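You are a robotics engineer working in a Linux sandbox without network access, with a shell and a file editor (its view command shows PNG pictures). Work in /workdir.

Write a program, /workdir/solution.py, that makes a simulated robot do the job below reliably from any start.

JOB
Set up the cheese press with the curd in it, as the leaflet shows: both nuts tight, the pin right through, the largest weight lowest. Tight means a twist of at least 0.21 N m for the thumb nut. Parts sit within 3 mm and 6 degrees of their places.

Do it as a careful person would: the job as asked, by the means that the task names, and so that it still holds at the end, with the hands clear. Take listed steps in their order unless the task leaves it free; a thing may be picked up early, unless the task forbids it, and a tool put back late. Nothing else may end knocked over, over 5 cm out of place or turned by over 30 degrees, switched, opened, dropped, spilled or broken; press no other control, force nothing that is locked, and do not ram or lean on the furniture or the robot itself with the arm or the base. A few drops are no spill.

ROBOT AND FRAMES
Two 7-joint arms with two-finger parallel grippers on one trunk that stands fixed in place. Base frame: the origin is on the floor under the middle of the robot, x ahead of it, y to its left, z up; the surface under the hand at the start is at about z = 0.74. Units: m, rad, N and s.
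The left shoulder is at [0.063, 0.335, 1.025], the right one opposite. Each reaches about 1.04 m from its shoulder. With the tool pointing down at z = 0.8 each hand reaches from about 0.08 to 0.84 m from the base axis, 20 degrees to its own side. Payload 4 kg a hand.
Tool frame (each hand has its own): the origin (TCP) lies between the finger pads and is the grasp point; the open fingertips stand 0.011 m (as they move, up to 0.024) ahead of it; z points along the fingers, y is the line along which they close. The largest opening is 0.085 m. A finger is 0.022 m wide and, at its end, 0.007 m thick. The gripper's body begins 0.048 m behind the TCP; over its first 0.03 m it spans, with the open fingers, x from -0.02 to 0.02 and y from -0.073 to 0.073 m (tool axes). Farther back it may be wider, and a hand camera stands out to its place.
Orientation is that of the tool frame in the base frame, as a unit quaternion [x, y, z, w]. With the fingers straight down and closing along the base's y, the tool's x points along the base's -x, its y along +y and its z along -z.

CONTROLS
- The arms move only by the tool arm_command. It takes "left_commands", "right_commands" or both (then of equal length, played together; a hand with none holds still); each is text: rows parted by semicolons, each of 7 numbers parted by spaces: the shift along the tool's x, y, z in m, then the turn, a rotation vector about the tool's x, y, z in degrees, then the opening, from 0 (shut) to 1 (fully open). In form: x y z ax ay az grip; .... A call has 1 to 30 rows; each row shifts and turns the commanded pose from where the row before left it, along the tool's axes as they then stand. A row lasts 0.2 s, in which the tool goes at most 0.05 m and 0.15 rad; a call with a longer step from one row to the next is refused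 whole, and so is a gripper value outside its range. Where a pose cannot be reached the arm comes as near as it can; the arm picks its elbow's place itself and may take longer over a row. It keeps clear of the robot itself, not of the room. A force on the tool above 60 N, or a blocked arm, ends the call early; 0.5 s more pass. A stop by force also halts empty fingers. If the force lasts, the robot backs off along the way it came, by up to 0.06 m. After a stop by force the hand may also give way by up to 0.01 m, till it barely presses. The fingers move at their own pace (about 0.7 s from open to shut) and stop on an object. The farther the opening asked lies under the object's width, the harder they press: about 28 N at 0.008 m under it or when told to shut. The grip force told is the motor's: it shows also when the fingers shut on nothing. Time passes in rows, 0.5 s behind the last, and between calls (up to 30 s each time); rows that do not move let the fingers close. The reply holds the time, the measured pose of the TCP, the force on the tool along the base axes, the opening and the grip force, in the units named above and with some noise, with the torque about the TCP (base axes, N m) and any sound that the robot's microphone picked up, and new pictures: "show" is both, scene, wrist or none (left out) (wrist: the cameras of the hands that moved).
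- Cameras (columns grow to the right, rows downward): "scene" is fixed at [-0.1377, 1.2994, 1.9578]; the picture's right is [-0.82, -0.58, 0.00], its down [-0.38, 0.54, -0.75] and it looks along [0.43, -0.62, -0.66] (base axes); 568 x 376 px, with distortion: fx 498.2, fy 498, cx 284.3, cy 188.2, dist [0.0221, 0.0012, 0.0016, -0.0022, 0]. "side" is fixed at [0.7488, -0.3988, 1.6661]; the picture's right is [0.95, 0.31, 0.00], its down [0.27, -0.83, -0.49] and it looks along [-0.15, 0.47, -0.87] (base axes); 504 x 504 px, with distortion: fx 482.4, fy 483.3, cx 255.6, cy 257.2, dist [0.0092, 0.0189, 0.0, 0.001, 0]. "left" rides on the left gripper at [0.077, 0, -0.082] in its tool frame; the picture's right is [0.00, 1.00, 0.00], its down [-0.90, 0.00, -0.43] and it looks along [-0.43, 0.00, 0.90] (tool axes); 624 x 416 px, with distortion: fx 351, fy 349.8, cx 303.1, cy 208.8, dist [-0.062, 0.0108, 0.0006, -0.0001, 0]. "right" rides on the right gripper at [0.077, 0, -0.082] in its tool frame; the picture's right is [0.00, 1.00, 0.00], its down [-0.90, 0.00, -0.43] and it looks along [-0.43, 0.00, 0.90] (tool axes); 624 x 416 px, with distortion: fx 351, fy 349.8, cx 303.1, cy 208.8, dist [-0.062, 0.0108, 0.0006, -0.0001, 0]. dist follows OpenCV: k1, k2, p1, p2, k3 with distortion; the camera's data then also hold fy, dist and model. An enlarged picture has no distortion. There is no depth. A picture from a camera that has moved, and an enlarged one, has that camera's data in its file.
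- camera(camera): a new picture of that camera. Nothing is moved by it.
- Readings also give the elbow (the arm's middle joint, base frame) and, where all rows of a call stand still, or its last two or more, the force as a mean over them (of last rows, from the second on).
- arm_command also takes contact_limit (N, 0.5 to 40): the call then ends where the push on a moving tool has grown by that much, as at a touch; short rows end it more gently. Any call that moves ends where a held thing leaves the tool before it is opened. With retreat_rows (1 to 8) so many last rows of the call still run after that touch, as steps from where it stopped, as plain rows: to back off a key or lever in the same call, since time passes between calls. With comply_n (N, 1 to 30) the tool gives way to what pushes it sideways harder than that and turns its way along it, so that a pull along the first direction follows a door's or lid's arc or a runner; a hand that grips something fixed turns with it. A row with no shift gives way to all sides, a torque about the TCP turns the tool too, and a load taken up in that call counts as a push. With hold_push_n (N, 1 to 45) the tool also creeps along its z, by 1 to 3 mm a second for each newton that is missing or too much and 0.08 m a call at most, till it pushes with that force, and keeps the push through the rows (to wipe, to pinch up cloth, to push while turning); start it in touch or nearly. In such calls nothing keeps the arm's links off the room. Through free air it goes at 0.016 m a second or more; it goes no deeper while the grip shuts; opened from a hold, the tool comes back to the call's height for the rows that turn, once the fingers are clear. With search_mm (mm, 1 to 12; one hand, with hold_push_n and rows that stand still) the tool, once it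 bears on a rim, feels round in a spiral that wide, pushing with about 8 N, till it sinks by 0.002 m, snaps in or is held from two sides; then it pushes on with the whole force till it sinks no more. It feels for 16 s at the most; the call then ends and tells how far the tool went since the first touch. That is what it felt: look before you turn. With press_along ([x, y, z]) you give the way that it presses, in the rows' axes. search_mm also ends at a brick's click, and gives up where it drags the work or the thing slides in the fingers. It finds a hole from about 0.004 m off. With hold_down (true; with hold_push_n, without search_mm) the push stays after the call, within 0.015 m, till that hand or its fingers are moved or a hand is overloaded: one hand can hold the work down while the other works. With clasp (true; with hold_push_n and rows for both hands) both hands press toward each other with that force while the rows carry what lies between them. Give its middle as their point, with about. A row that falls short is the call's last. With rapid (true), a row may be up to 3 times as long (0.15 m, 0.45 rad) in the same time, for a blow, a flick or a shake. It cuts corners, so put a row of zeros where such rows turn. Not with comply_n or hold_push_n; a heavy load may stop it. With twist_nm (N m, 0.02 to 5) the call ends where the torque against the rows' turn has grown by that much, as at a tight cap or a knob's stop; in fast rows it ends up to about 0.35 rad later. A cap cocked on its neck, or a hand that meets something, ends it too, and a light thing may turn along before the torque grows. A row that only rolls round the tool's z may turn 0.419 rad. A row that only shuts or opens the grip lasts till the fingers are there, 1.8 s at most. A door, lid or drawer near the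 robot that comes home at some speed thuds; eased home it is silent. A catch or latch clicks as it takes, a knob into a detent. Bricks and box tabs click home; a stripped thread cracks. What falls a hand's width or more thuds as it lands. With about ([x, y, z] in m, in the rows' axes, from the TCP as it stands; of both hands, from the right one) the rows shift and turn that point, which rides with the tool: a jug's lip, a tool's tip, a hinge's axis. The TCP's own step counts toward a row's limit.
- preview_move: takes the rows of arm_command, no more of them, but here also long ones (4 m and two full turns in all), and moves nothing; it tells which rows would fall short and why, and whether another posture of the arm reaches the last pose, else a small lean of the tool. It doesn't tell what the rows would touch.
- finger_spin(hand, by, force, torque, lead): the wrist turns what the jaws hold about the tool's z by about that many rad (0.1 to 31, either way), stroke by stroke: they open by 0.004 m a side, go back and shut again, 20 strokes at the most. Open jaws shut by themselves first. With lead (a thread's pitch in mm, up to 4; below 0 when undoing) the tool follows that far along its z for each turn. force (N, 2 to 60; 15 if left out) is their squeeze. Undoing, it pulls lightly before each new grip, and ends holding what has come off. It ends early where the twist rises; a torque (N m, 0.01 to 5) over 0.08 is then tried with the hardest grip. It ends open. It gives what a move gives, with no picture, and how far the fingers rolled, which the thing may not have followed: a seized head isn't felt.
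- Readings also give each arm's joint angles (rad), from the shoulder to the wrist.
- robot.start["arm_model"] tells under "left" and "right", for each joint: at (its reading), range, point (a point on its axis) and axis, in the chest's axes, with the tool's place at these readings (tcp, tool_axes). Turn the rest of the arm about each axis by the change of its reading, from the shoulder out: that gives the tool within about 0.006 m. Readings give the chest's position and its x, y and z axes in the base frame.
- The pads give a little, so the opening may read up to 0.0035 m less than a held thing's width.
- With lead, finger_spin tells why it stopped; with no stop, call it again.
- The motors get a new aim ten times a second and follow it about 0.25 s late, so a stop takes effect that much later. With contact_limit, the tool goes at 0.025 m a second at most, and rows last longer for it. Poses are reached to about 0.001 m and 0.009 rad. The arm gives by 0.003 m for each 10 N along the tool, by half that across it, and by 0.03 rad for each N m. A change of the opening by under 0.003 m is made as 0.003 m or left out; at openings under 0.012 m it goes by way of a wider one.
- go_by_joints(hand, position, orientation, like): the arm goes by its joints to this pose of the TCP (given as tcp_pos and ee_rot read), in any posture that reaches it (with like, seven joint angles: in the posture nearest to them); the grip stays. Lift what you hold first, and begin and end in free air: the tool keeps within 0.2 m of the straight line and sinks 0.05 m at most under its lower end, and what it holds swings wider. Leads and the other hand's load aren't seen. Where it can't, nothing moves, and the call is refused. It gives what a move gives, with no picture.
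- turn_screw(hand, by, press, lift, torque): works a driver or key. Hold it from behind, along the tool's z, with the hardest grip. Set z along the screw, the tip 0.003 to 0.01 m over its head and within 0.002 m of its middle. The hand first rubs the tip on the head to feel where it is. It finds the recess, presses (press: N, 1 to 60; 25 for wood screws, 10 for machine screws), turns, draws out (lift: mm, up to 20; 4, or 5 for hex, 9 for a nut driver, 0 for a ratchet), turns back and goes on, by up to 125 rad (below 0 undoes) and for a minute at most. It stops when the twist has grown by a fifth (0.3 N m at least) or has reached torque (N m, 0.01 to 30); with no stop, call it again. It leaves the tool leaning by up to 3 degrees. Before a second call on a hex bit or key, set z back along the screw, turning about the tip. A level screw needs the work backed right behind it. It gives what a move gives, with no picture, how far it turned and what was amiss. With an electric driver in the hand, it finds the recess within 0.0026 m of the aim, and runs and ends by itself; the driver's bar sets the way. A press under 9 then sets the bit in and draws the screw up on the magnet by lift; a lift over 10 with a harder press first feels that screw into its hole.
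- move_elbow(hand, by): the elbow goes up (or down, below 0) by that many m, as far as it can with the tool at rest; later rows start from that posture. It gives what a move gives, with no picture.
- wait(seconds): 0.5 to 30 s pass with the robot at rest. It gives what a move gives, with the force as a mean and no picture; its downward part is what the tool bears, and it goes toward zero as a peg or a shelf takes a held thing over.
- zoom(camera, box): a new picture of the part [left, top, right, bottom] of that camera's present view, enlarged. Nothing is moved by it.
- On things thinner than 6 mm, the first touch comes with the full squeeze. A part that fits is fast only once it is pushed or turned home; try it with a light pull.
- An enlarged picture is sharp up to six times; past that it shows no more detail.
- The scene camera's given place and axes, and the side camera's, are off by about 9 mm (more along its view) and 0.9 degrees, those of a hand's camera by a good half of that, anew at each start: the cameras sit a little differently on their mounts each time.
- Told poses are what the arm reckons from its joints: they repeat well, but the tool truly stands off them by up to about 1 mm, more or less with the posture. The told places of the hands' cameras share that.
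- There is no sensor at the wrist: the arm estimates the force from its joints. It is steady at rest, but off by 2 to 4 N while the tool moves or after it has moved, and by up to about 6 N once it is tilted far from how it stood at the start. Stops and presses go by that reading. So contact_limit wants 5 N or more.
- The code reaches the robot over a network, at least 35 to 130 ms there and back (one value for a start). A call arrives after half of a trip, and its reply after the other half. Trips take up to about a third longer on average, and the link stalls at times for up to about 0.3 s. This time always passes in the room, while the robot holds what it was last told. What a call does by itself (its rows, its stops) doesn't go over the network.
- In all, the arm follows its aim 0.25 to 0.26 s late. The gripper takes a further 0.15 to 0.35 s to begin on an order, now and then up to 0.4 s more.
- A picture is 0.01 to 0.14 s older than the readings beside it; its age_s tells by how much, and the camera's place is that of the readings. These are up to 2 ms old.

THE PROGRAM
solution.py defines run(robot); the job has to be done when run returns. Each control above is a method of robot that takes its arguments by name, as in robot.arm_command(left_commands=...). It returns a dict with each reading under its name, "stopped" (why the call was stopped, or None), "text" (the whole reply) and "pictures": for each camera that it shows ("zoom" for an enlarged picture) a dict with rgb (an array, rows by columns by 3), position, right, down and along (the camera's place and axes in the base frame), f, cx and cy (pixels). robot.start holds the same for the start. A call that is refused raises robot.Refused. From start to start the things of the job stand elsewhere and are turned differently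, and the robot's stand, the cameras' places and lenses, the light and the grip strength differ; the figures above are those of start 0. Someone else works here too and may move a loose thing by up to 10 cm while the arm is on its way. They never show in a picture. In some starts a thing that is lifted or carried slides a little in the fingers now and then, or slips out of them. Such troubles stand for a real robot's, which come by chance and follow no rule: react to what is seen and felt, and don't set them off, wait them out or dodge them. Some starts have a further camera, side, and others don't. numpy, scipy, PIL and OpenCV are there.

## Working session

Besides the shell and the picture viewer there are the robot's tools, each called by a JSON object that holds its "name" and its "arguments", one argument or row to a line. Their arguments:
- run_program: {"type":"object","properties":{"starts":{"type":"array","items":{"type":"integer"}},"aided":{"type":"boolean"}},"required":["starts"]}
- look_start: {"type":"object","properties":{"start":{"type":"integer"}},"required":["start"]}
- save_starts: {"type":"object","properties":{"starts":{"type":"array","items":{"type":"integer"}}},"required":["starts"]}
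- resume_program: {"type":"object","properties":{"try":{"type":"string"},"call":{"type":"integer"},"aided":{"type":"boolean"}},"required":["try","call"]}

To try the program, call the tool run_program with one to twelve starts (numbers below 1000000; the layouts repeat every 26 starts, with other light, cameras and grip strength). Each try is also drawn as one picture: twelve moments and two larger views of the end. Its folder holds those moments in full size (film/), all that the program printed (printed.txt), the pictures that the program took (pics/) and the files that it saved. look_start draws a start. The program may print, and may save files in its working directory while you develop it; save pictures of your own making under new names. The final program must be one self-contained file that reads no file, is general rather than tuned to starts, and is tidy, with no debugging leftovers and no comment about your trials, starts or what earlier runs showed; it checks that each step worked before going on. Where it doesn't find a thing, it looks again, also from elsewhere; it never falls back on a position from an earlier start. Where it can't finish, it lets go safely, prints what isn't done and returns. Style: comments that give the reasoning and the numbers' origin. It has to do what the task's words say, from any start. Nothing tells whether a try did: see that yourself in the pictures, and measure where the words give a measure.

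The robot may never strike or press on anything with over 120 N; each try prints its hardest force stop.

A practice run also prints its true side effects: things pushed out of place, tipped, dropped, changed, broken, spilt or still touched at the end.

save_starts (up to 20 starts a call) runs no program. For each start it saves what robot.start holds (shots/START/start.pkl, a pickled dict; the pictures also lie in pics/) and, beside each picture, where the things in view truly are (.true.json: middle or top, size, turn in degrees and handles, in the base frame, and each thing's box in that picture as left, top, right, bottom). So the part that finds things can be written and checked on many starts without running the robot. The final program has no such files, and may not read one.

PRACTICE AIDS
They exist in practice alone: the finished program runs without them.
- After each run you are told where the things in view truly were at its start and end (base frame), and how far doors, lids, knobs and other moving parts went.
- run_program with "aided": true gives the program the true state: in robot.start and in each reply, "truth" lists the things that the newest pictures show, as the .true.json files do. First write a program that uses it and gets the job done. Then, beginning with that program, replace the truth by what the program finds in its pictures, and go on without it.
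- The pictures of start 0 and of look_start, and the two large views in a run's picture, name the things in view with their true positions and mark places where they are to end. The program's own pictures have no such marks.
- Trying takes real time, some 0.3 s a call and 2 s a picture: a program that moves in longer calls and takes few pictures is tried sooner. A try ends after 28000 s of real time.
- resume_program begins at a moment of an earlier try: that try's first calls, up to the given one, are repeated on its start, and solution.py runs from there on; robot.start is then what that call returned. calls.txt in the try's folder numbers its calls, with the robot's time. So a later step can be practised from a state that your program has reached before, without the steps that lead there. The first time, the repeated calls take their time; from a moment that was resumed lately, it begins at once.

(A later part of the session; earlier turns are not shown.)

```bash
cd /workdir; cat src/30_vision.py src/50_plan.py
```

```text
# ---------------------------------------------------------------- pictures

def in_sight(eye, points, things, margin):
    """Which points are not hidden from an eye by things that are thickened by a margin."""
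    seen = np.ones(len(points), bool)
    rays = unit(points - eye)
    for shape, pose in things:
        toward = apply(pose, shape.middle) - eye
        near = seen & (np.linalg.norm(np.cross(rays, toward), axis=1) < np.linalg.norm(shape.half) + 3 * MM)
        if near.any():
            back = inverse(pose)
            seen[near] = ~shape.hides(apply(back, eye), apply(back, points[near]), -margin)
    return seen


class View:
    """One picture, freed of distortion, with the pose of its camera and the edges found in it."""

    BINS = 8  # directions into which edges are sorted for a search

    def __init__(self, picture, pose):
        self.pose, self.back, self.eye = pose, inverse(pose), pose[:3, 3]
        self.f = float(picture["f"])
        self.centre = np.array([picture["cx"], picture["cy"]], float) - PIXEL_CENTRE
        rgb = np.ascontiguousarray(picture["rgb"])
        if picture.get("dist") is not None:
            def matrix(fy):
                return np.array([[self.f, 0, self.centre[0]], [0, fy, self.centre[1]], [0, 0, 1]])

            rgb = cv2.undistort(rgb, matrix(picture.get("fy", self.f)), np.array(picture["dist"], float),
                                None, matrix(self.f))
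        self.rgb = rgb
        self.size = np.array(rgb.shape[1::-1])
        self.screens = []  # (shape, pose) of things that hide a part of the picture

    def project(self, points):
        local = apply(self.back, points)
        return self.centre + self.f * local[..., :2] / np.maximum(local[..., 2:], 1e-3)

    def onto(self, pixels, height):
        """Where the rays of these pixels meet a level plane."""
        rays = np.c_[(pixels - self.centre) / self.f, np.ones(len(pixels))] @ self.pose[:3, :3].T
        return self.eye + rays * (height - self.eye[2]) / np.minimum(rays[:, 2:], -1e-3)

    def inside(self, pixels, border=3):
        return ((pixels >= border) & (pixels <= self.size - 1 - border)).all(-1)

    def shows(self, points, others=(), margin=0.3 * MM):
        """Which points are in the picture and not behind the hand or one of the other things."""
        return self.inside(self.project(points)) & in_sight(self.eye, points, [*self.screens, *others], margin)

    def edgels(self):
        """Places (to a fraction of a pixel), normal angles and strengths of the colour edges."""
        smooth = cv2.GaussianBlur(self.rgb.astype(np.float32), (0, 0), 0.9)
        gx, gy = (cv2.Scharr(smooth, -1, *order, scale=1 / 32) for order in ((1, 0), (0, 1)))
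        xx, yy, xy = (gx * gx).sum(2), (gy * gy).sum(2), (gx * gy).sum(2)
        strength = np.sqrt((xx + yy + np.hypot(xx - yy, 2 * xy)) / 2)
        angle = np.arctan2(2 * xy, xx - yy) / 2
        nx, ny = np.cos(angle), np.sin(angle)
        u, v = np.meshgrid(*(np.arange(n, dtype=np.float32) for n in self.size))
        ahead, behind = (cv2.remap(strength, u + k * nx, v + k * ny, cv2.INTER_LINEAR) for k in (1, -1))
        # The median strength is that of grain and noise; a real edge stands well above it.
        ridge = (strength > max(2.5, 3.5 * np.median(strength))) & (strength >= ahead) & (strength > behind)
        a, b, s = ahead[ridge], behind[ridge], strength[ridge]
        offset = (a - b) / (2 * (2 * s - a - b))
        return np.c_[u[ridge] + offset * nx[ridge], v[ridge] + offset * ny[ridge]], angle[ridge], s

    @staticmethod
    def key(pixels, angles):
        """Search key in which 10 degrees between two edges count like 1.4 pixels."""
        return np.c_[pixels, 4 * np.cos(2 * angles), 4 * np.sin(2 * angles)]

    def tree(self):
        return cKDTree(self.key(*self.edgels[:2]))

    def distances(self):
        """For each direction, every pixel's distance from the nearest edge that runs that way."""
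        places, angles, _ = self.edgels
        cells = np.clip(np.rint(places).astype(int), 0, self.size - 1)
        maps = []
        for k in range(self.BINS):
            empty = np.ones(self.rgb.shape[:2], np.uint8)
            chosen = cells[np.abs(wrap(angles - k * math.pi / self.BINS, math.pi)) < math.pi / self.BINS]
            empty[chosen[:, 1], chosen[:, 0]] = 0
            maps.append(np.pad(cv2.distanceTransform(empty, cv2.DIST_L2, 5)[1:-1, 1:-1], 1, constant_values=99))
        return np.array(maps)


def outline(view, shape, pose, others=()):
    """The shape's visible edge points, their pixels and the angles of their normals in the picture."""
    eye = apply(inverse(pose), view.eye)
    points, tangents = shape.edges(eye)
    keep = ~shape.hides(eye, points, 0.35 * MM)
    points, tangents = apply(pose, points[keep]), tangents[keep] @ pose[:3, :3].T
    keep = view.shows(points, others)
    points, tangents = points[keep], tangents[keep]
    pixels = view.project(points)
    along = view.project(points + 1e-4 * tangents) - pixels
    return points, pixels, np.arctan2(along[:, 0], -along[:, 1])


class Freedom:
    """The ways in which a pose may differ from a guess: shifts along and turns about given axes."""

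    def __init__(self, shifts, turns=(), pivot=(0, 0, 0)):
        """shifts and turns are vectors as long as the largest difference expected; pivot is in the part."""
        self.shifts = np.array([*shifts, *(0 * X for _ in turns)], float)
        self.turns = np.array([*(0 * X for _ in shifts), *turns], float)
        self.pivot = np.array(pivot, float)

    def moved(self, pose, amounts):
        return shifted(turned(pose, amounts @ self.turns, apply(pose, self.pivot)), amounts @ self.shifts)

    def flow(self, view, pose, points):
        """How each point's pixel moves with each freedom: points x 2 x freedoms."""
        arms = points - apply(pose, self.pivot)
        steps = self.shifts + np.cross(self.turns, arms[:, None])
        return (view.project(points[:, None] + 1e-3 * steps) - view.project(points)[:, None]).transpose(0, 2, 1) * 1e3


def search(sights, pose, freedom, others=(), keep=3):
    """Try a grid over the whole freedom and return the few amounts of it that lie best on the pictures' edges."""
    outlines = [(view, *outline(view, shape, pose, others)) for view, shape in sights]
    share = min(1.0, 260 / max(1, sum(len(points) for _, points, _, _ in outlines)))  # a sample of the points will do
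    data = []
    for view, points, pixels, angles in outlines:
        pick = np.linspace(0, len(points) - 1, int(len(points) * share)).astype(int)
        if len(pick):
            bins = np.rint(angles[pick] * View.BINS / math.pi).astype(int) % View.BINS
            data.append((view, pixels[pick], bins, freedom.flow(view, pose, points[pick])))
    if not data:
        return []
    reach = np.sqrt(np.mean(np.concatenate([(flow ** 2).sum(1) for *_, flow in data]), 0))

    def scores(amounts, tolerance):
        total = np.zeros(len(amounts))
        for view, pixels, bins, flow in data:
            u, v = (np.clip(np.rint(pixels[:, k] + amounts @ flow[:, k].T), 0, view.size[k] - 1).astype(np.int32)
                    for k in (0, 1))
            total += np.maximum(1 - view.distances[bins, v, u] / tolerance, 0).sum(1)
        return total

    def grid(axes):
        return np.stack(np.meshgrid(*axes, indexing="ij"), -1).reshape(-1, len(axes))

    step = 1.5
    while np.prod(2 * np.ceil(reach / step) + 1) > 12000:
        step *= 1.15
    amounts = grid([np.linspace(-1, 1, 2 * int(math.ceil(r / step)) + 1) for r in reach])
    score = scores(amounts, 1.5 + step)
    found = []
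    for _ in range(4 * keep):
        best, size = amounts[np.argmax(score)], step
        score[(np.abs((amounts - best) * reach) < 1.6 * step).all(1)] = -1
        while size > 0.8:
            size /= 1.6
            near = best + grid([[0, -1, 1]] * len(reach)) * size / np.maximum(reach, size)
            best = near[np.argmax(scores(near, 1.5 + size))]
        found.append(best)
    found = np.array(found)
    return found[np.argsort(-scores(found, 2.0))[:keep]]


def matches(view, pixels, angles):
    """Offsets along the normals to the nearest edges that run the same way, and the distances to them."""
    far, index = view.tree.query(view.key(pixels, angles))
    normals = np.c_[np.cos(angles), np.sin(angles)]
    return ((view.edgels[0][index] - pixels) * normals).sum(1), far, normals


Fit = collections.namedtuple("Fit", "pose support seen")


def refine(sights, pose, freedom, others=(), tolerances=(4, 3, 2, 1.5, 1.2, 1.2), start=0.0):
    """Pull the outline onto the nearest edges. The support is the share of it that then lies on one."""
    total = np.zeros(len(freedom.shifts)) + start
    pose, support, seen = freedom.moved(pose, total), 0.0, 0
    for tolerance in tolerances:
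        # A weak pull toward the guess keeps in place what the pictures leave open.
        normal, right = np.eye(len(total)) * 0.5, -0.5 * total
        support, seen = 0.0, 0
        for view, shape in sights:
            points, pixels, angles = outline(view, shape, pose, others)
            if not len(points) or not len(view.edgels[0]):
                continue
            offsets, far, normals = matches(view, pixels, angles)
            # The shapes are true to about a third of a millimetre, which in a close picture is several pixels.
            slack = max(1.0, 0.33 * MM * view.f / np.linalg.norm(points[0] - view.eye))
            reach = max(tolerance, 1.2 * slack)
            weights = (far < reach + 2) / (1 + (2 * offsets / reach) ** 2) ** 2
            slopes = np.einsum("nk,nkf->nf", normals, freedom.flow(view, pose, points))
            normal += slopes.T @ (slopes * weights[:, None])
            right += slopes.T @ (offsets * weights)
            support += np.sum((far < slack + 2) * np.clip(1.5 - np.abs(offsets) / slack, 0, 1))
            seen += len(points)
        amounts = np.linalg.solve(normal, right)
        total += amounts
        pose = freedom.moved(pose, amounts)
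    return Fit(pose, support / max(seen, 1), seen)


def locate(sights, pose, freedom, others=(), keep=3):
    """The pose within the freedom that the pictures support best; sights are pairs of view and shape."""
    fits = [refine(sights, pose, freedom, others, start=start) for start in search(sights, pose, freedom, others, keep)]
    return max(fits, key=lambda fit: fit.support * math.sqrt(fit.seen), default=Fit(pose, 0.0, 0))


def unexplained(view, known):
    """A copy of a picture without the edges of the hand, of known things and of what the leaflet shows."""
    pixels, angles, strengths = view.edgels
    places = view.onto(pixels, TABLE)
    printed = [(shape, pose) for shape, pose in known if shape is SHAPES["leaflet"]]
    keep = view.shows(places, (), 2.5 * MM) & in_sight(view.eye, places, printed, 10 * MM)
    for shape, pose in known:
        points, *edges = outline(view, shape, pose)
        if len(points):
            reach = 1.5 + 1.5 * MM * view.f / np.linalg.norm(points[0] - view.eye)
            keep &= cKDTree(view.key(*edges)).query(view.key(pixels, angles), distance_upper_bound=reach)[0] > reach
    rest = copy.copy(view)
    for derived in ("tree", "distances"):
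        vars(rest).pop(derived, None)
    rest.edgels = pixels[keep], angles[keep], strengths[keep]
    return rest


def rate(views, shape, pose, others):
    """How well pictures support a pose. Those from far apart disagree by a millimetre or two, so each may shift it."""
    fits = [refine([(view, shape)], pose, Freedom([X * MM, Y * MM]), others, (2, 1.5, 1.2)) for view in views]
    seen = sum(fit.seen for fit in fits)
    return Fit(pose, sum(fit.support * fit.seen for fit in fits) / (seen + 60), seen)


def best_of(fits):
    return max(fits, key=lambda fit: fit.support, default=Fit(None, 0.0, 0))


def red_spot(views):
    """Where on the table the pin's head is. Nothing else has more red in it than green and blue together."""
    places = []
    for view in views:
        red, green, blue = cv2.split(cv2.GaussianBlur(view.rgb.astype(np.float32), (0, 0), 1.2))
        _, _, stats, centres = cv2.connectedComponentsWithStats((red > 1.05 * (green + blue + 20)).astype(np.uint8))
        places += [(size, view.onto(centre[None], TABLE + 12 * MM)[0]) for size, centre in zip(stats[1:, 4], centres[1:])]
    # The leaflet shows it too, but smaller and in a different place from each eye.
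    return max((place for size, place in places if size > 15), default=None,
               key=lambda place: sum(size for size, other in places if np.linalg.norm(other - place) < 0.02))


def votes(views, shape, rest, area, any_turn, count):
    """Poses within an area of the table for which the most edges vote.

    rest is the thing's pose as it lies anywhere. Every piece of edge in a picture is taken in turn
    for every level edge of the shape, which gives the thing's turn and place.
    """
    cell, turns = 3 * MM, 1 if any_turn else 120
    rest = shifted(rest, -apply(rest, shape.middle) * [1, 1, 0])
    eye = apply(inverse(rest), Z * (TABLE + 0.44))
    points, tangents = shape.edges(eye)
    keep = ~shape.hides(eye, points, 0.35 * MM) & (np.abs(tangents @ rest[2, :3]) < 0.5)
    points, tangents = apply(rest, points[keep]), tangents[keep] @ rest[:3, :3].T
    if any_turn:  # one point stands for each ring
        rings = np.rint(np.c_[np.hypot(points[:, 0], points[:, 1]), points[:, 2]] / (0.5 * MM))
        pick = np.unique(rings, axis=0, return_index=True)[1]
    else:
        pick = np.linspace(0, len(points) - 1, 80).astype(int)
    low = np.array(area[0])
    size = (turns, *np.ceil((area[1] - low) / cell).astype(int))
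    ballots = []
    for view in views:
        pixels, angles, _ = (values[view.edgels[2] > 9] for values in view.edgels)  # wood grain is weaker
        ahead = pixels + np.c_[-np.sin(angles), np.cos(angles)]
        for point, tangent in zip(points[pick], tangents[pick]):
            places = view.onto(pixels, point[2])
            along = view.onto(ahead, point[2]) - places
            yaws = np.arctan2(along[:, 1], along[:, 0]) - math.atan2(tangent[1], tangent[0])
            for yaw in (yaws, yaws + math.pi):
                arm = np.exp(1j * yaw) * complex(*point[:2])
                cells = np.c_[np.rint(yaw * turns / (2 * math.pi)) % turns,
                              (places[:, :2] - np.c_[arm.real, arm.imag] - low) // cell].astype(int)
                ballots.append(np.ravel_multi_index(cells[((cells >= 0) & (cells < size)).all(1)].T, size))
    tally = np.bincount(np.concatenate(ballots), minlength=np.prod(size)).reshape(size).astype(np.float32)
    tally = ndimage.gaussian_filter(tally, (0.6, 0.7, 0.7), mode=("wrap", "constant", "constant"), truncate=2)
    best, best_turn = tally.max(0), tally.argmax(0)
    peaks = np.argwhere((best == ndimage.maximum_filter(best, 7)) & (best > 0))
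    peaks = peaks[np.argsort(-best[tuple(peaks.T)])[:count]]
    return [level([*(low + (peak + 0.5) * cell), 0], best_turn[tuple(peak)] * 2 * math.pi / turns) @ rest
            for peak in peaks]
# ---------------------------------------------------------------- choosing a grip

TABLE_TOP = (Shape().box((300, 1200), (-750, 750), (-30, 0), edges=False), level(Z * TABLE))
OVER_POSTS = TABLE + 0.15  # a carried part has to clear the studs, which end 5 mm lower
LARGEST_LEAN = 56 * DEG  # beyond this the wrist comes down to the table

Grip = collections.namedtuple("Grip", "hand hold held take put cost")  # held: the part in the tool frame


def pinch(hold, spot, lean, side, floors=()):
    """The tool's pose in the part's frame, as deep as the fingertips may go.

    floors holds further pairs of a direction in the part's frame and how far they may pass the spot that way.
    """
    along = spin(hold.line * lean) @ hold.down
    across = np.cross(hold.line, along)
    if along @ hold.down > 0.3:
        floors = [(hold.down, hold.dip), *floors]

    def past(aside):
        def corner(down):  # how much lower than its middle the lowest corner of a fingertip is
            return 11 * MM * abs(across @ down) + (hold.opening / 2 + 7.5 * MM) * abs(hold.line @ down)

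        return min(12 * MM, *((dip - aside * (across @ down) - corner(down)) / max(along @ down, 0.3)
                              for down, dip in floors))

    reach = min(abs(across @ hold.down) * 14 * MM, hold.aside)
    aside = max(np.linspace(-reach, reach, 7), key=lambda aside: past(aside) - 0.1 * abs(aside))
    origin = spot + (past(aside) - fingertip(hold.width)) * along + aside * across
    return frame(origin, np.c_[side * across, side * hold.line, along])


def footings(shape, poses):
    """Poses of a part, grouped by what is down for them: that way in its frame, and how far it reaches that way."""
    groups = [poses] if upright(poses[0]) else [[pose] for pose in poses]
    return [(group, -group[0][2, :3], (shape.wires @ -group[0][2, :3]).max()) for group in groups]


def alike(name, pose):
    """Poses of a part that cannot be told from this one; for a lying round part, those with y level."""
    if name not in ROUND:
        return [pose]
    if abs(pose[2, 2]) > 0.9:
        return [pose @ level(0, turn) for turn in np.arange(24) * 15 * DEG]
    return [pose @ level(0, math.atan2(-pose[2, 1], -pose[2, 0]) + turn) for turn in (0, math.pi)]


def crowding(tool, opening, others):
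    """What it costs to bring the open hand to a pose from above; infinite where it would touch something."""
    shape = hand_shape(round(opening / MM), 2)
    # The higher poses keep its camera from under the rail and the arm.
    if any(clearance(shape, shifted(tool, rise * Z), others, 2 * MM) < 1.2 * MM for rise in (0, 0.04, 0.08)):
        return math.inf
    # Lifted a little, the hand is clear of what lies under it and only its neighbours count.
    return 3 * (1 - clearance(shape, shifted(tool, 8 * MM * Z), others, 7 * MM) / (7 * MM)) ** 2


def best_grip(hands, name, others, start, goals, seated, limit=math.inf):
    """The hand and grip that take a part from where it lies to one of some poses at the least cost."""
    part, shape = PARTS[name], SHAPES[name]
    ways = [(hold, *way) for hold in part.holds[:1 if seated else None]
            for way in itertools.product(enumerate(hold.spots), hold.leans, hold.sides)]
    options = []
    for feet, (hold, (rank, spot), lean, side) in itertools.product(
            itertools.product(footings(shape, alike(name, start)), footings(shape, goals)), ways):
        if min(down @ spin(hold.line * lean) @ hold.down for _, down, _ in feet) < math.cos(LARGEST_LEAN):
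            continue
        # The fingertips stay 2.3 mm over what the part stands on, both before and after.
        tool = pinch(hold, spot, lean, side, [(down, reach - spot @ down - 2.3 * MM) for _, down, reach in feet])
        shallow = max((spot - tool[:3, 3]) @ tool[:3, 2] - fingertip(hold.width), 0)  # the pads would ride up and off
        handicap = 0.4 * rank + part.holds.index(hold) + (shallow / (2 * MM)) ** 2
        for hand in hands:
            ends = [[(pose, *effort(hand, pose @ tool, way_out(part, pose, onto_seat))) for pose in poses]
                    for (poses, _, _), onto_seat in zip(feet, (False, seated))]
            takes, puts = ([end for end in side if end[1] < math.inf] for side in ends)
            for (take, take_cost, take_roll), (put, put_cost, put_roll) in itertools.product(takes, puts):
                cost = take_cost + put_cost + handicap + 0.25 * (take_roll - put_roll) ** 2
                options.append((cost, hand, hold, tool, take, put))

    known = {}

    def crowded(pose, hold, tool, back=0 * Z):
        key = (id(pose), id(tool), back.any())
        if key not in known:
            known[key] = crowding(shifted(pose @ tool, back), hold.opening, [*others, (shape, shifted(pose, back))])
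        return known[key]

    best = Grip(None, None, None, None, None, limit)
    for cost, hand, hold, tool, take, put in sorted(options, key=lambda option: option[0]):
        if cost >= best.cost:
            break
        cost += crowded(take, hold, tool)
        if cost < best.cost:
            cost += crowded(put, hold, tool, -put[:3, :3] @ part.way * part.early * seated)
        if cost < best.cost:
            best = Grip(hand, hold, inverse(tool), take, put, cost)
    return best


def way_out(part, pose, seated):
    """The shift from a part's place to the farthest point of its way there."""
    if not seated:
        return 0.07 * Z
    back = -pose[:3, :3] @ part.way * (part.depth + 0.01)
    return back + Z * max(OVER_POSTS - pose[2, 3] - back[2], 0.015)


def effort(hand, tool, rise):
    """What a tool pose and the way to it cost an arm, and the roll that it asks."""
    if tool[2, 2] > -math.cos(LARGEST_LEAN):
        return math.inf, 0
    # With the camera on the upper side it looks down on the work and stays clear of the table.
    lean = math.acos(min(1.0, -tool[2, 2])) * (1 if tool[2, 0] > -0.01 else 1.4)
    cost = (lean / (20 * DEG)) ** 2 + max(hand.strain(tool), hand.strain(shifted(tool, rise)))
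    return cost, hand.posture(tool).roll
```

```bash
cd /workdir; cat src/40_hand.py src/65_nuts.py src/80_run.py
```

```text
# ---------------------------------------------------------------- hands

OPEN = 85 * MM
UPPER_ARM, FOREARM, WRIST = 0.421, 0.314, 0.31  # from the arm model; WRIST is from the wrist's centre to the TCP
LONGEST_STRETCH = 0.724  # shoulder to wrist; 11 mm short of the straight arm
LARGEST_BEND = 112 * DEG  # the wrist bends 117 degrees
LARGEST_ROLL = 160 * DEG  # the last joint turns 175 degrees either way

Posture = collections.namedtuple("Posture", "stretch heading lean elbow bend roll")


class Trouble(Exception):
    """A step did not go as it should."""


def fingertip(width):
    """How far the fingertips stand ahead of the TCP: the pads swing on links of 57 mm."""
    return math.sqrt((57.15 * MM) ** 2 - (width / 2 - 4.9 * MM) ** 2) - 32.5 * MM


@functools.lru_cache(maxsize=None)
def hand_shape(opening, margin, whole=True):
    """The hand in its tool frame at an opening in mm, or only what stands before its own camera.

    The margin thickens all but the pads, whose place is known best.
    """
    shape = Shape(5)
    half, tip = opening / 2, fingertip(opening * MM) / MM

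    def block(xs, ys, zs):
        shape.box(*((min(span) - margin, max(span) + margin) for span in (xs, ys, zs)))

    # The linkage widens from just behind the pad to its knuckle.
    heel, knuckle = np.array([half + 32, tip - 40]), np.array([63 + opening / 7.5, -58 - opening / 4])
    for side in (-1, 1):
        shape.box((-11, 11), (side * half, side * (half + 7.5)), (tip - 38, tip))
        shape.box((-8, 8), (side * (half + 7), side * (half + 13.5)), (tip - 38, tip - 5))
        block((-14, 14), (side * (half + margin), side * (half + 22)), (tip - 50, tip - 34))
        for k in range(3):
            z = (heel + (knuckle - heel) * k / 3)[1]
            y = max((heel + (knuckle - heel) * (k + 1) / 3)[0], heel[0])
            block((-19, 19), (side * (half * (2 - k) / 3 + margin), side * y), (-100, z))
    block((-30, 30), (-42, 42), (-100, -48))  # palm
    if whole:
        block((-38, 38), (-38, 38), (-200, -100))  # wrist
        block((-54, -30), (-20, 20), (-122, -83))  # plug
        block((38, 99), (-16, 16), (-124, -80))  # camera on its stalk
        block((34, 77), (-48, 48), (-171, -137))  # bar on the wrist
    return shape


def pad_edges():
    """The edges of the open pads that the hand's own camera sees sharply (mm, tool frame)."""
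    shape = Shape(0.5)
    for side in (-1, 1):
        def at(x, y, z):
            return x, side * (42.55 + y), 10 + z

        shape.box((-11, 11), (side * 42.55, side * 49.55), (-27, 7), edges=False)
        for y in (0.98, 6.05):
            shape.line(at(12.1, y, -36), at(12.1, y, -5))
        shape.line(at(12.1, 1.5, -37.8), at(12.1, 7, -37.8)).line(at(9.5, 1.5, -0.66), at(9.5, 7, -0.66))
        shape.line(at(-11, 0, -35), at(-11, 0, -5)).line(at(-7, -0.13, 0), at(7, -0.13, 0))
    return shape


def pointing(along, heading):
    """Orientation of a tool along a direction: leaned there from straight down with its x at a heading."""
    axis = np.cross(-Z, along)
    lean = spin(axis * math.atan2(np.linalg.norm(axis), -along[2]) / max(np.linalg.norm(axis), 1e-9))
    return lean @ spin(Z * heading) @ np.diag([1.0, -1.0, -1.0])


def camera_pose(picture):
    u, _, vt = np.linalg.svd(np.c_[picture["right"], picture["down"], picture["along"]])
    return frame(picture["position"], u @ vt)


class Hand:
    """One arm with its gripper and its camera."""

    def __init__(self, robot, side):
        self.robot, self.side = robot, side
        self.note(robot.start)
        model = robot.start["arm_model"][side]
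        chest = frame(robot.start["chest position"], np.array(robot.start["chest axes"]).T)
        self.shoulder = apply(chest, [*model["point"][0][:2], model["point"][1][2]])
        self.heading_sign = np.sign(model["axis"][0][2])  # the arms are mirror images
        self.roll_sign = np.sign(np.dot(model["axis"][6], model["tool_axes"][2]))
        outward = np.sign(self.shoulder[1])
        self.home = frame(self.shoulder + (0.38, outward * 0.21, 0.03), pointing(-Z, outward * 0.4))  # out of the way
        self.lens = robot.start["pictures"][side]
        self.picture_size = np.array(self.lens["rgb"].shape[1::-1])
        self.told_mount = inverse(self.pose) @ camera_pose(self.lens)
        self.mount = self.told_mount
        self.opening = min(self.width, OPEN)  # what the fingers were last told
        self.load = None  # shape and pose in the tool frame of what they hold
        self.hold = self.origin = None  # how they took it, and from where

    def note(self, reply):
        def reading(name):
            return np.array(reply[f"{self.side}_{name}"], float)

        self.reply = reply
        self.pose = frame(reading("tcp_pos"), Rotation.from_quat(reading("ee_rot")).as_matrix())
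        self.force, self.torque = reading("ft_force"), reading("wrist_torque")
        self.width, self.squeeze = float(reading("gripper_width")), float(reading("grasp_force"))
        self.joints = reading("joint angles")

    def holding(self):
        """Empty fingers reach the opening asked without any force, or press on each other."""
        return self.squeeze > 0.8 and self.width > MM

    def carried(self, tool=None):
        """The load, if there is one, as a shape and its pose in the room."""
        return [(self.load[0], (self.pose if tool is None else tool) @ self.load[1])] if self.load else []

    # ------------------------------------------------------------ reach

    def posture(self, pose):
        """What a tool pose asks of this arm with its elbow up.

        heading is that of the wrist from the shoulder and lean that of the upper arm from the vertical.
        The roll is zero with the camera on the side away from the shoulder.
        """
        along = pose[:3, 2]
        reach = pose[:3, 3] - WRIST * along - self.shoulder
        stretch, heading = np.linalg.norm(reach), math.atan2(reach[1], reach[0])
        rise = math.asin(reach[2] / stretch)
        at_shoulder, at_wrist = (math.acos(np.clip((a * a + stretch ** 2 - b * b) / (2 * a * stretch), -1, 1))
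                                 for a, b in ((UPPER_ARM, FOREARM), (FOREARM, UPPER_ARM)))
        forearm = spin(Z * heading) @ [math.cos(rise - at_wrist), 0, math.sin(rise - at_wrist)]
        return Posture(stretch, heading, math.pi / 2 - rise - at_shoulder, at_shoulder + at_wrist,
                       math.acos(forearm @ along), yaw_of(pointing(along, heading).T @ pose[:3, :3]))

    def strain(self, pose):
        """What a pose costs this arm; infinite where it is out of reach.

        With the upper arm upright the first and third joints line up, and the shoulder may flip over.
        """
        stretch, _, lean, _, bend, roll = self.posture(pose)
        if not 0.31 < stretch < LONGEST_STRETCH or lean < 5 * DEG or bend > LARGEST_BEND or abs(roll) > LARGEST_ROLL:
            return math.inf
        excess = [(stretch - 0.69) / 0.02, (0.38 - stretch) / 0.03, (20 * DEG - lean) / (10 * DEG),
                  (abs(roll) - 120 * DEG) / (30 * DEG)]
        return float(np.sum(np.maximum(excess, 0) ** 2))

    def between(self, start, goal):
        """The tool's pose at a share of the way; it swings round the side on which the last joint can follow."""
        change = goal[:3, :3] @ start[:3, :3].T
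        swing = math.atan2(change[1, 0] - change[0, 1], change[0, 0] + change[1, 1])
        if abs(swing) > 20 * DEG:
            joint = self.roll_sign * self.joints[6]
            before, after = self.posture(start), self.posture(goal)
            roll = before.roll
            if gap(start, self.pose) < 0.3 and abs(roll) > 130 * DEG:
                roll = joint + wrap(roll - joint)
            expected = after.heading - before.heading - (after.roll - roll)
            swing = expected + wrap(swing - expected)
        rest = turn_of(start[:3, :3].T @ spin(-Z * swing) @ goal[:3, :3])

        def at(share):
            return frame(start[:3, 3] + share * (goal[:3, 3] - start[:3, 3]),
                         spin(Z * swing * share) @ start[:3, :3] @ spin(rest * share))

        return at, abs(swing) + np.linalg.norm(rest)

    # ------------------------------------------------------------ moves

    def play(self, items, start=None, **options):
        """Send a row for each pose or opening; tell why the robot stopped, if it did.

        Rows are steps from the arm's last aim. Reckoned from where the tool truly is, they make up for
        what it fell short; reckoned from the last aim, given as start, they keep a push as it is.
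        """
        rows, last = [], self.pose if start is None else start
        for item in items:
            pose, self.opening = (item, self.opening) if np.ndim(item) else (last, item)
            step, last = inverse(last) @ pose, pose
            rows.append(" ".join(f"{v:.6f}" for v in (*step[:3, 3], *turn_of(step) / DEG, self.opening / OPEN)))
        for first in range(0, len(rows), 30):
            self.note(self.robot.arm_command(**{f"{self.side}_commands": "; ".join(rows[first:first + 30])}, **options))
            if self.load and not self.holding():
                raise Trouble(f"the {self.side} hand lost what it held")
            if self.reply["stopped"]:
                break
        return self.reply["stopped"]

    def move(self, *goals, step=0.04, **options):
        """Go through poses in rows of at most step; a last still row lets the lagging arm catch up."""
        poses = [self.pose]
        for goal in goals:
            at, angle = self.between(poses[-1], goal)
            count = math.ceil(max(gap(poses[-1], goal) / step, angle / 0.14, 1))
            poses += [at((k + 1) / count) for k in range(count)]
        return self.play(poses[1:] + poses[-1:], **options)

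    def unwind(self, goal):
        """Go to a pose in free air by the joints, ending with the elbow up and the shoulder untwisted."""
        _, heading, lean, elbow, bend, roll = self.posture(goal)
        like = [self.heading_sign * heading, lean, 0, elbow, 0, bend, self.roll_sign * roll]
        self.note(self.robot.go_by_joints(hand=self.side, position=goal[:3, 3].tolist(), like=[float(v) for v in like],
                                          orientation=Rotation.from_matrix(goal[:3, :3]).as_quat().tolist()))

    def settle(self, goal, within=0.4 * MM, points=((0, 0, 0),)):
        """Friction leaves the joints up to a millimetre short; asking again for the rest makes that up.

        What counts is how far some points of the tool frame stand off across the tool.
        """
        for _ in range(4):
            if np.linalg.norm((apply(inverse(goal) @ self.pose, points) - points)[:, :2], axis=1).max() < within:
                break
            self.move(goal)

    def grip(self, opening):
        """A row that only moves the fingers lasts until they are there."""
        self.play([min(max(opening, 0), OPEN)])

    # ------------------------------------------------------------ camera

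    def fingers(self):
        return hand_shape(round(self.width / MM), 1, False)

    def view(self, picture):
        view = View(picture, self.pose @ self.mount)
        view.screens.append((self.fingers(), self.pose))
        return view

    def pixels(self, tool, points):
        """Where points would show in the plain picture from a tool pose, and their pixels per metre."""
        local = apply(inverse(tool @ self.mount), points)
        scale = self.lens["f"] / np.maximum(local[:, 2:], 0.02)
        return [self.lens["cx"], self.lens["cy"]] + local[:, :2] * scale, scale

    def picture(self):
        return self.view(self.robot.camera(camera=self.side)["pictures"][self.side])

    def enlarged(self, box):
        return self.robot.zoom(camera=self.side, box=[int(v) for v in box])["pictures"]["zoom"]

    def look(self, points, margin):
        """A picture enlarged on these points and a margin round them."""
        pixels, scale = self.pixels(self.pose, points)
        size = self.picture_size
        low, high = np.clip([(pixels - margin * scale).min(0), (pixels + margin * scale).max(0)], 0, size)
        span = size * max(((high - low) / size).max(), 1 / 6)
        corner = np.clip((low + high - span) / 2, 0, size - span)
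        return self.view(self.enlarged([*corner, *(corner + span)]))

    def calibrate(self):
        """The camera sits some millimetres off its told place; the open pads in its picture show how."""
        if self.width < OPEN - MM:
            self.grip(OPEN)
        size = np.tile(self.picture_size, 2)
        boxes = [(0.06, 0.615, 0.445, 1), (0.53, 0.615, 0.915, 1)]
        sights = [(View(self.enlarged(size * box), self.told_mount), pad_edges()) for box in boxes]
        fit = locate(sights, np.eye(4), Freedom(np.eye(3) * 14 * MM), keep=5)
        fit = refine(sights, fit.pose, Freedom(np.eye(3) * 2 * MM, np.eye(3) * 0.02), (), (8, 6, 4, 3, 2, 2, 1.5, 1, 1))
        self.mount = inverse(fit.pose) @ self.told_mount
        return fit.support > 0.6
# ---------------------------------------------------------------- the nuts

PITCH = 1.25 * MM
TIGHT = 0.25  # N m; the 0.21 asked for with a margin
THREAD = 7 * MM  # a nut slips over its stud until it is this far over the rail


def strokes(bench, name):
    """The hand, its pose in the nut's frame and the span of turns in which it can work the nut best."""
    hold, seat = PARTS[name].holds[0], bench.seat(name)
    others, step = [TABLE_TOP, *bench.others(name)], 7.5 * DEG
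    options = []
    for lean in hold.leans:
        tool = pinch(hold, hold.spots[0], lean, 1)
        poses = [seat @ level(0, k * step) @ tool for k in range(48)]
        crowded = np.array([crowding(pose, hold.opening, others) for pose in poses])
        for hand in bench.hands:
            costs = np.tile(crowded + [effort(hand, pose, 0.01 * Z)[0] for pose in poses], 2)
            # A stroke just over a multiple of 45 degrees loses that excess when the pads next meet the flats.
            for first, count in itertools.product(range(48), range(4, 25, 2)):
                # Short strokes take longer, and so does bringing the other hand.
                cost = costs[first:first + count + 1].max() + 32 / count + bool(lean) + (gap(hand.pose, seat) > 0.1)
                options.append((cost, hand, tool, first * step, count * step))
    cost, *best = min(options, key=lambda option: option[0])
    if cost == math.inf:
        raise Trouble(f"neither hand can turn the {name}")
    return best


def screw_down(bench, name, free):
    """Turn a nut down in strokes until the pads are forced over its corners; free is how far it surely runs freely.

    That takes about 0.013 N m for each newton of the grip, which has 20 N at least.
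    """
    hand, tool, low, span = strokes(bench, name)
    hold, seat = PARTS[name].holds[0], bench.seat(name)
    trace("text", name, hand.side, 'lean %.0f span %.0f' % (math.acos(-tool[2, 2]) / DEG, span / DEG))
    # A row that only rolls the tool may turn three times as far as any other.
    plumb = tool[2, 2] < -0.9999
    stride = 0.41 if plumb else 0.14
    # A light push makes the thread catch. The firm one, about 10 N, keeps the loose base from turning along.
    shut, light, firm = hold.width - 12 * MM, 2.4 * MM, 8 * MM

    def at(turn, down=0.0):
        return shifted(seat, -down * Z) @ level(0, low + span - turn) @ tool

    def arc(start, end, down=0.0):
        return [at(turn, down) for turn in np.linspace(start, end, math.ceil(abs(end - start) / stride) + 1)[1:]]

    def play(start, *items):
        if hand.play([*items, items[-1]], start):
            raise Trouble(f"turning the {name} was stopped: {hand.reply['stopped']}")

    def crept(height):
        """How far the nut is seen to have moved. An arm that pushes down also presses sideways, and the base creeps."""
        bench.poses[name] = expected = shifted(seat, aside + height * Z)
        seen = bench.refit(name, [hand.look(apply(expected, hold.spots), 25 * MM)], 7 * MM)
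        return aside if seen is None else (seen - seat)[:3, 3] * [1, 1, 0]

    def take(down, far):
        """Shut on the nut and push. If it has crept far, draw it back, which takes the firm push."""
        if np.linalg.norm(aside) < far:
            return [at(0), shut, at(0, down)]
        return [shifted(at(0), aside), shut, shifted(at(0, firm), aside), at(0, firm), at(0, firm), at(0, down)]

    aside = (bench.poses[name] - seat)[:3, 3] * [1, 1, 0]
    bench.use(hand, hold)
    bench.travel(hand, shifted(at(0, -25 * MM), aside))
    hand.move(shifted(at(0), aside), step=8 * MM)
    lead = PITCH * span / (2 * math.pi)
    for stroke in range(int(free / lead)):
        look = stroke % (5 if plumb else 2) == 1
        aside = crept(free - stroke * lead) if look else aside
        play(None, *take(light, 4 * MM if look else math.inf), *arc(0, span, light), hold.opening, at(span), *arc(span, 0))
    # The head has eight flats, so the jaws widen by 2 mm every 45 degrees once it stands fast.
    turns = np.linspace(0, span, round(span / (12 * DEG)) + 1)
    slips, twists, tight = 0, [], False
    for _ in range(int(8 * math.pi / span)):
        aside = crept(0)
        play(None, *take(firm, 0))
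        if abs(hand.width - hold.width) > 4 * MM:
            raise Trouble(f"the {name} is not on its stud")
        widths = [hand.width]
        o = []  # trace(
        for before, turn in zip(turns, turns[1:]):
            play(at(before, firm), *arc(before, turn, firm))
            o.append(f'{hand.torque[2]:.2f}/{hand.width / MM:.1f}/{hand.force[2]:.0f}')  # trace(
            twists.append(hand.torque[2])
            widths.append(hand.width)
            if hand.width - min(widths) > 0.6 * MM:  # two steps of the reading
                slips, widths = slips + 1, [hand.width]
            # The torque reading has an offset and scatters by 0.05 N m; the low readings tell the offset.
            twist = np.mean(sorted(twists)[-2:]) - np.percentile(twists, 30)
            tight = slips >= 2 and twist > TIGHT
            if tight:
                break
        trace("text", name, *o, f'sq {hand.squeeze:.0f} twist {twist:.2f} slips {slips}')
        play(at(turn, firm), at(turn, light), hold.opening, at(turn))
        if tight:
            return hand
        play(at(turn), *arc(turn, 0))
    raise Trouble(f"the {name} does not get tight")
def run(robot):
    bench = Bench(robot)
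    try:
        begin(bench)
        assemble(bench)
    except (Trouble, robot.Refused) as trouble:
        print(f"{trouble}; not done: {', '.join(name for name in PARTS if name not in bench.press)}")
    else:
        print("the cheese press is set up")
    for hand in bench.hands:
        with contextlib.suppress(Trouble, robot.Refused):
            bench.park(hand)
```

```bash
cd /workdir; cat src/60_bench.py
```

```text
# ---------------------------------------------------------------- the bench

AREA = ((0.28, -0.7), (1.15, 0.75))  # what of the table the arms can reach or come near
# Large things are sought first, since their edges would mislead the search for small ones.
SOUGHT = ["base", "leaflet", "rail", "arm", "dish", "mould", "saucer", "curd", "follower", "holder", "large weight",
          "middle weight", "plunger", "first nut", "second nut", "small weight", "pin"]


def resting(name, turn=None, floor=TABLE):
    """The pose of a thing that lies turned on a level floor."""
    pose = frame(turn=turn)
    return shifted(pose, Z * (floor - apply(pose, SHAPES[name].wires)[:, 2].min()))


def lying(slope=0):
    """The turn that lays a round thing on its side, with its z rising by a slope in degrees."""
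    return spin(Y * (90 - slope) * DEG)


# How else than upright a part may come to rest after a fall. The pin never stands.
TUMBLES = {
    "mould": [lying()],
    "curd": [lying()],
    "follower": [lying(), lying(-45), lying(-90)],
    "rail": [spin(X * roll * DEG) for roll in (-90, -45, 45, 90)],
    "first nut": [lying(), lying(-90)],
    "second nut": [lying(), lying(-90)],
    "plunger": [lying(7), lying(-90)],
    "arm": [spin(X * roll * DEG) @ spin(Z * math.copysign(2.5, roll) * DEG) for roll in (-106, -50, 50, 106)],
    "pin": [lying(slope) for slope in (10, 20, -12)],
}


def usual_rest(name):
    """How a thing lies when it is laid out."""
    if name == "leaflet":
        return frame(Z * (TABLE + 11 * MM), spin(-Y * 55 * DEG))
    return resting(name, lying() if name == "pin" else None, TABLE + 5 * MM * (name == "curd"))  # on its saucer


def rests(name):
    """All ways in which a part may be lying: on the table, in its own stand, or on the base's board."""
    floors = [0, *{"curd": [5], "pin": [12.5]}.get(name, []), 20]
    propped = [lying(68)] if name in ROUND and SHAPES[name].half[0] > 15 * MM else []  # one side up on something
    turns = [usual_rest(name)[:3, :3], *TUMBLES.get(name, []), *propped]
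    return [[resting(name, turn, TABLE + floor * MM) for floor in floors] for turn in turns]


def sliding(name, pose, shift, turn):
    """The freedom of a thing that stands on something level; one that lies or leans may also rise and dip."""
    shifts, turns = [X * shift, Y * shift], [] if name in ROUND and upright(pose) else [Z * turn]
    if name in PARTS and not upright(pose):
        shifts.append(Z * 3 * MM)
        turns.append(unit(np.cross(Z, pose[:3, 2])) * 6 * DEG)
    return Freedom(shifts, turns, SHAPES[name].middle)


class Bench:
    """The hands and what they know of the things on the table."""

    def __init__(self, robot):
        self.robot, self.hands = robot, [Hand(robot, side) for side in ("left", "right")]
        self.poses = {}  # of all things that are not in a hand
        self.places = {}  # where those were last that are lost
        self.press = ["base"]  # what is put together so far and moves as one
        self.offsets = itertools.cycle([0 * X, 0.06 * (X + Y), 0.06 * (X - Y)])

    def others(self, *but):
        return [(SHAPES[name], pose) for name, pose in self.poses.items() if name not in but]

    # ------------------------------------------------------------ getting about

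    def room(self, hand, tool, enough, floor=0.0, thicker=0):
        """How near the hand and its load would come to anything, or to a floor above the table."""
        others = [(TABLE_TOP[0], shifted(TABLE_TOP[1], floor * Z)), *self.others()]
        least = clearance(hand_shape(round(hand.width / MM), thicker), tool, others, enough)
        return min(least, clearance(hand.load[0], tool @ hand.load[1], others, enough)) if hand.load else least

    def travel(self, hand, goal, within=6 * MM):
        """Go to a pose straight up, across and straight down, no higher than it takes to pass everything."""
        margin, thicker = 18 * MM, 12  # the hand's body is known less well than its pads and their load
        at, angle = hand.between(hand.pose, goal)
        count = math.ceil(max(gap(hand.pose, goal) / (0.028 if hand.load else 0.035), angle / 0.13, 1))
        poses = [at(k / count) for k in range(count + 1)]
        heights = np.array([pose[2, 3] for pose in poses])
        if hand.load:  # it is carried low, so that it cannot fall far
            heights[:] = heights.min()
        for k, pose in enumerate(poses):
            # What the empty hand is going for may have been moved, so it stays over the tallest loose thing.
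            floor = 60 * MM * (not hand.load and min(gap(pose, hand.pose), gap(pose, goal)) > 0.08)
            while (room := self.room(hand, shifted(pose, Z * (heights[k] - pose[2, 3])), margin, floor, thicker)) < margin:
                heights[k] += max(margin - room, 8 * MM)
        heights = ndimage.maximum_filter1d(heights, 5)  # the lagging arm cuts corners, so it rises two rows early
        heights = np.minimum(np.maximum.accumulate(heights), np.maximum.accumulate(heights[::-1])[::-1])  # no dips
        stopped = hand.move(*(shifted(pose, Z * (height - pose[2, 3])) for pose, height in zip(poses, heights)), goal,
                            step=0.048)
        trace("joints", "", hand, goal)
        if not stopped and gap(hand.pose, goal) > within:
            stopped = hand.move(goal)
        if stopped or gap(hand.pose, goal) > within:
            raise Trouble(f"the {hand.side} hand did not get through: {stopped or 'it fell short'}")

    def park(self, hand):
        if gap(hand.pose, hand.home) > 0.02:
            self.travel(hand, hand.home)

    def untwist(self, hand):
        """A leaning move may flip the wrist over, and later poses would then lie outside its joints' range."""
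        if hand.joints[5] < 0:
            self.use(hand)
            # With the tool nearly in line with the forearm, high over the table, it hardly swings in flipping back.
            straight = frame(hand.shoulder + (0.64, 0, 0.1), pointing(spin(Y * 40 * DEG) @ X, 0))
            with contextlib.suppress(Trouble, self.robot.Refused):
                self.travel(hand, straight)
                hand.unwind(straight)

    def use(self, hand, hold=None):
        """One arm works at a time. Its fingers open as a hold needs it."""
        for other in self.hands:
            if other is not hand:
                self.park(other)
        if hold:
            hand.hold = hold
            hand.grip(hold.opening)

    def vantage(self, hand, tool, marks):
        """A pose, turned like a tool pose, from which the camera sees most of some points close up."""
        best, best_score = None, -math.inf
        for distance, pitch, side in itertools.product((0.165, 0.2, 0.25, 0.3), (19, 10, 28), (0, -14, 14, -28, 28)):
            ray = unit([-math.tan(pitch * DEG), math.tan(side * DEG), 1])
            pose = frame(marks.mean(0) - tool[:3, :3] @ (hand.mount[:3, 3] + distance * ray), tool[:3, :3])
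            handicap = distance + abs(pitch - 19) / 300 + abs(side) / 300
            if 1 - handicap < best_score or hand.strain(pose) == math.inf:
                continue
            screens = [*self.others(), (hand.fingers(), pose), *hand.carried(pose)]
            pixels = hand.pixels(pose, marks)[0]
            seen = in_sight(apply(pose, hand.mount[:3, 3]), marks + 3 * MM * Z, screens, MM)
            score = np.mean(seen & ((pixels > 20) & (pixels < hand.picture_size - 20)).all(1)) - handicap
            if score > best_score and self.room(hand, pose, 20 * MM) >= 20 * MM:
                best, best_score = pose, score
        if best is None:
            raise Trouble(f"the {hand.side} camera has no place to look from")
        return best

    # ------------------------------------------------------------ finding things

    def overhead(self, hand, place, height, aim=0.0):
        """Bring the camera over a place, as nearly as is easy for the arm; aim raises the place in the picture."""
        def tool(pitch, rise):
            camera = frame(place + rise * np.array([math.tan(pitch), 0, 1]), spin(Y * (pitch + aim)) @ np.c_[-Y, -X, -Z])
            return camera @ inverse(hand.mount)

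        self.use(hand)
        options = itertools.product(np.arange(-45, 26, 5) * DEG, height + np.arange(8) * 0.03)
        for option in sorted(options, key=lambda option: hand.strain(tool(*option)) + abs(option[0]) + 5 * option[1]):
            if hand.strain(tool(*option)) < math.inf and self.room(hand, tool(*option), 25 * MM) >= 25 * MM:
                return self.travel(hand, tool(*option), 25 * MM)
        raise Trouble(f"the {hand.side} camera cannot get over the table there")

    def sweep(self):
        """Eight pictures from 0.44 m up cover the table so that each place shows in several.

        Each sweep stands a little to the side of the last, to see behind things.
        """
        views, offset = [], next(self.offsets)
        for hand in self.hands:
            side = np.sign(hand.shoulder[1])
            for x, y in ((0.47, 0.43), (0.73, 0.43), (0.73, 0.14), (0.47, 0.14)):
                self.overhead(hand, np.array([x, side * y + 0.03, TABLE]) + offset, 0.44)
                views.append(hand.picture())
        return views

    def around(self, place, height, reach):
        """Three pictures of a place from different sides, far enough apart to tell heights."""
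        hand = min(self.hands, key=lambda hand: np.linalg.norm(hand.shoulder[:2] - place[:2]))
        views = []
        for x, y in ((0, -1), (-1, 0), (0, 1)):
            self.overhead(hand, place + np.array([x, y, 0]) * height / 3.5, height, (10 + 14 * x) * DEG)
            views.append(hand.look(place[None], reach))
        return views

    def match(self, name, views, guess, shift=8 * MM):
        """The best fit of a thing to pictures near a guess."""
        shape, known = SHAPES[name], self.others(name)
        fit = locate([(view, shape) for view in views], guess, sliding(name, guess, shift, 3 * DEG), known, 2)
        return rate(views, shape, fit.pose, known)

    def askew(self, name, views, guess):
        """The best fit near a guess for a part that may be propped up on something in any way."""
        shape, known = SHAPES[name], self.others(name)
        levers = np.sqrt(shape.half @ shape.half - shape.half ** 2)
        angles = np.minimum(14 * MM / levers, 22 * DEG)  # no corner moves by more than 14 mm
        fit = Fit(guess, 0.0, 0)
        for _ in range(2):
            turns = (fit.pose[:3, :3] * angles).T[:2 if name in ROUND else 3]
            free = Freedom([X * 6 * MM, Y * 6 * MM, Z * 10 * MM], turns, shape.middle)
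            pose = locate([(view, shape) for view in views], fit.pose, free, known).pose
            fit = best_of([rate(views, shape, pose, known), fit])
        return fit

    def find(self, name, views, ways, place=None, reach=0.0, tries=10):
        """For each way of lying, given as some poses, a thing's best fit to pictures; near a place if there is one."""
        views = [unexplained(view, self.others(name)) for view in views]
        area = np.array(AREA if place is None else (place[:2] - reach, place[:2] + reach))
        if name == "pin" and (head := red_spot(views)) is not None:
            area = np.array((head[:2] - 0.04, head[:2] + 0.04))
        if name == "leaflet":  # it stands behind the base
            area[0, 0] = self.poses["base"][0, 3] + 0.1
        fits = []
        for way in ways:
            guesses = [guess for rest in way
                       for guess in votes(views, SHAPES[name], rest, area, name in ROUND and upright(rest), tries)]
            if name == "pin":  # its head, which gets the most votes, looks the same from either end
                guesses += [turned(guess, Z * math.pi, apply(guess, -9 * MM * Z)) for guess in guesses]
            fits += [best_of(self.match(name, views, guess) for guess in guesses)] if guesses else []
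        return fits

    def survey(self):
        """Find everything. What is plain to see comes first; once known, it no longer misleads the search."""
        views = self.sweep()
        for enough, tries in ((0.6, 5), (0.5, 10), (0.35, 25)):
            if enough < 0.6 and "base" not in self.poses:
                views += self.sweep()
            for name in SOUGHT:
                if name not in self.poses and (name != "leaflet" or "base" in self.poses):
                    fit = best_of(self.find(name, views, [[usual_rest(name)]], tries=tries))
                    trace("survey", name, fit)
                    if fit.support > enough:
                        self.poses[name] = fit.pose
        if "base" not in self.poses:
            raise Trouble("the base is nowhere to be seen")
        # Whatever lies between the things is sure to be table.
        self.table = Delaunay(np.vstack([apply(pose, shape.wires)[:, :2] for shape, pose in self.others()]))

    def close_up(self, name, rough):
        """See from close by just how a part lies: flat, or askew on something else. Tell whether it is there."""
        shape = SHAPES[name]
        place, size = apply(rough, shape.middle), shape.half.max()
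        views = self.around(place, 0.17 + size, 0.04 + size)
        flat = [self.match(name, views, fit.pose, 2 * MM) for fit in self.find(name, views, rests(name), place, 0.04, 3)]
        askew = [self.askew(name, views, pose) for pose in (rough, *(fit.pose for fit in flat))]
        [trace("survey", name, fit) for fit in flat + askew]
        # More freedom always fits a little better. A wrong pose that hides a part of the outline may fit as well as
        # the true one, so what counts is the length that lies on edges beyond the third that does so by chance.
        fits = [*flat, *(fit._replace(support=fit.support - 0.08) for fit in askew)]
        evidence, fit = max(((fit.seen * (fit.support - 0.33), fit) for fit in fits), key=lambda pair: pair[0])
        [trace("measure", name, fit, rough, view, self.others(name)) for view in views]
        # A true fit has a support of 0.55 to 0.9, one on the table's edge or on a like part up to 0.4.
        if fit.support < 0.45 or evidence < 30:
            return False
        self.poses[name] = fit.pose
        if gap(fit.pose, self.seat(name)) < 15 * MM:  # whether it is seated shows best in one picture with its seat
            with contextlib.suppress(Trouble):
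                self.measure(PARTS[name].on, views, 6 * MM, 2 * DEG)
        return True

    def seek(self, name, place=None):
        """Find a part anew: round a place if there is one, else on the whole table."""
        seat = self.seat(name)
        # It may be on its seat after all, and the pin may hang in its hole at any depth.
        seats = [seat @ frame(-back * MM * Z) for back in range(0, 40 if name == "pin" else 1, 12)]
        for near in (place, None)[place is None:]:
            with contextlib.suppress(Trouble):
                views = self.sweep() if near is None else self.around(np.array([*near[:2], TABLE]), 0.36, 0.2)
                fits = [*self.find(name, views, rests(name), near, 0.2, 6), *(self.match(name, views, pose) for pose in seats)]
                tried = []
                for fit in sorted(fits, key=lambda fit: -fit.support):
                    trace("survey", name, fit)
                    middle = apply(fit.pose, SHAPES[name].middle)
                    if fit.support > 0.22 and all(np.linalg.norm(middle - other) > 0.03 for other in tried):
                        tried.append(middle)
                        with contextlib.suppress(Trouble):
                            if self.close_up(name, fit.pose):
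                                return
        raise Trouble(f"the {name} is nowhere to be seen")

    def seat(self, name):
        return self.poses[PARTS[name].on] @ PARTS[name].seat

    def refit(self, name, views, shift, turn=5 * DEG, extra=()):
        """A thing's pose as close pictures show it near where it should be, or None."""
        pose = self.poses[name]
        fit = locate([(view, SHAPES[name]) for view in views], pose, sliding(name, pose, shift, turn),
                     [*self.others(name), *extra])
        trace("measure", name, fit, pose, views[-1], [*self.others(name), *extra])
        return fit.pose if fit.support > 0.45 and fit.seen >= 25 else None

    def measure(self, name, *arguments):
        """Correct a thing's pose by close pictures."""
        pose = self.refit(name, *arguments)
        if pose is None:
            raise Trouble(f"the {name} is not where it was")
        self.put(name, pose)

    def put(self, name, pose):
        """Note where a thing is. The parts of the press move together, but the arm has play in its fork."""
        if name in self.press:
            change = pose @ inverse(self.poses[name])
            moved = self.press[self.press.index(name) if name == "arm" else 0:]
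            self.poses.update({other: change @ self.poses[other] for other in moved})
        self.poses[name] = pose
```

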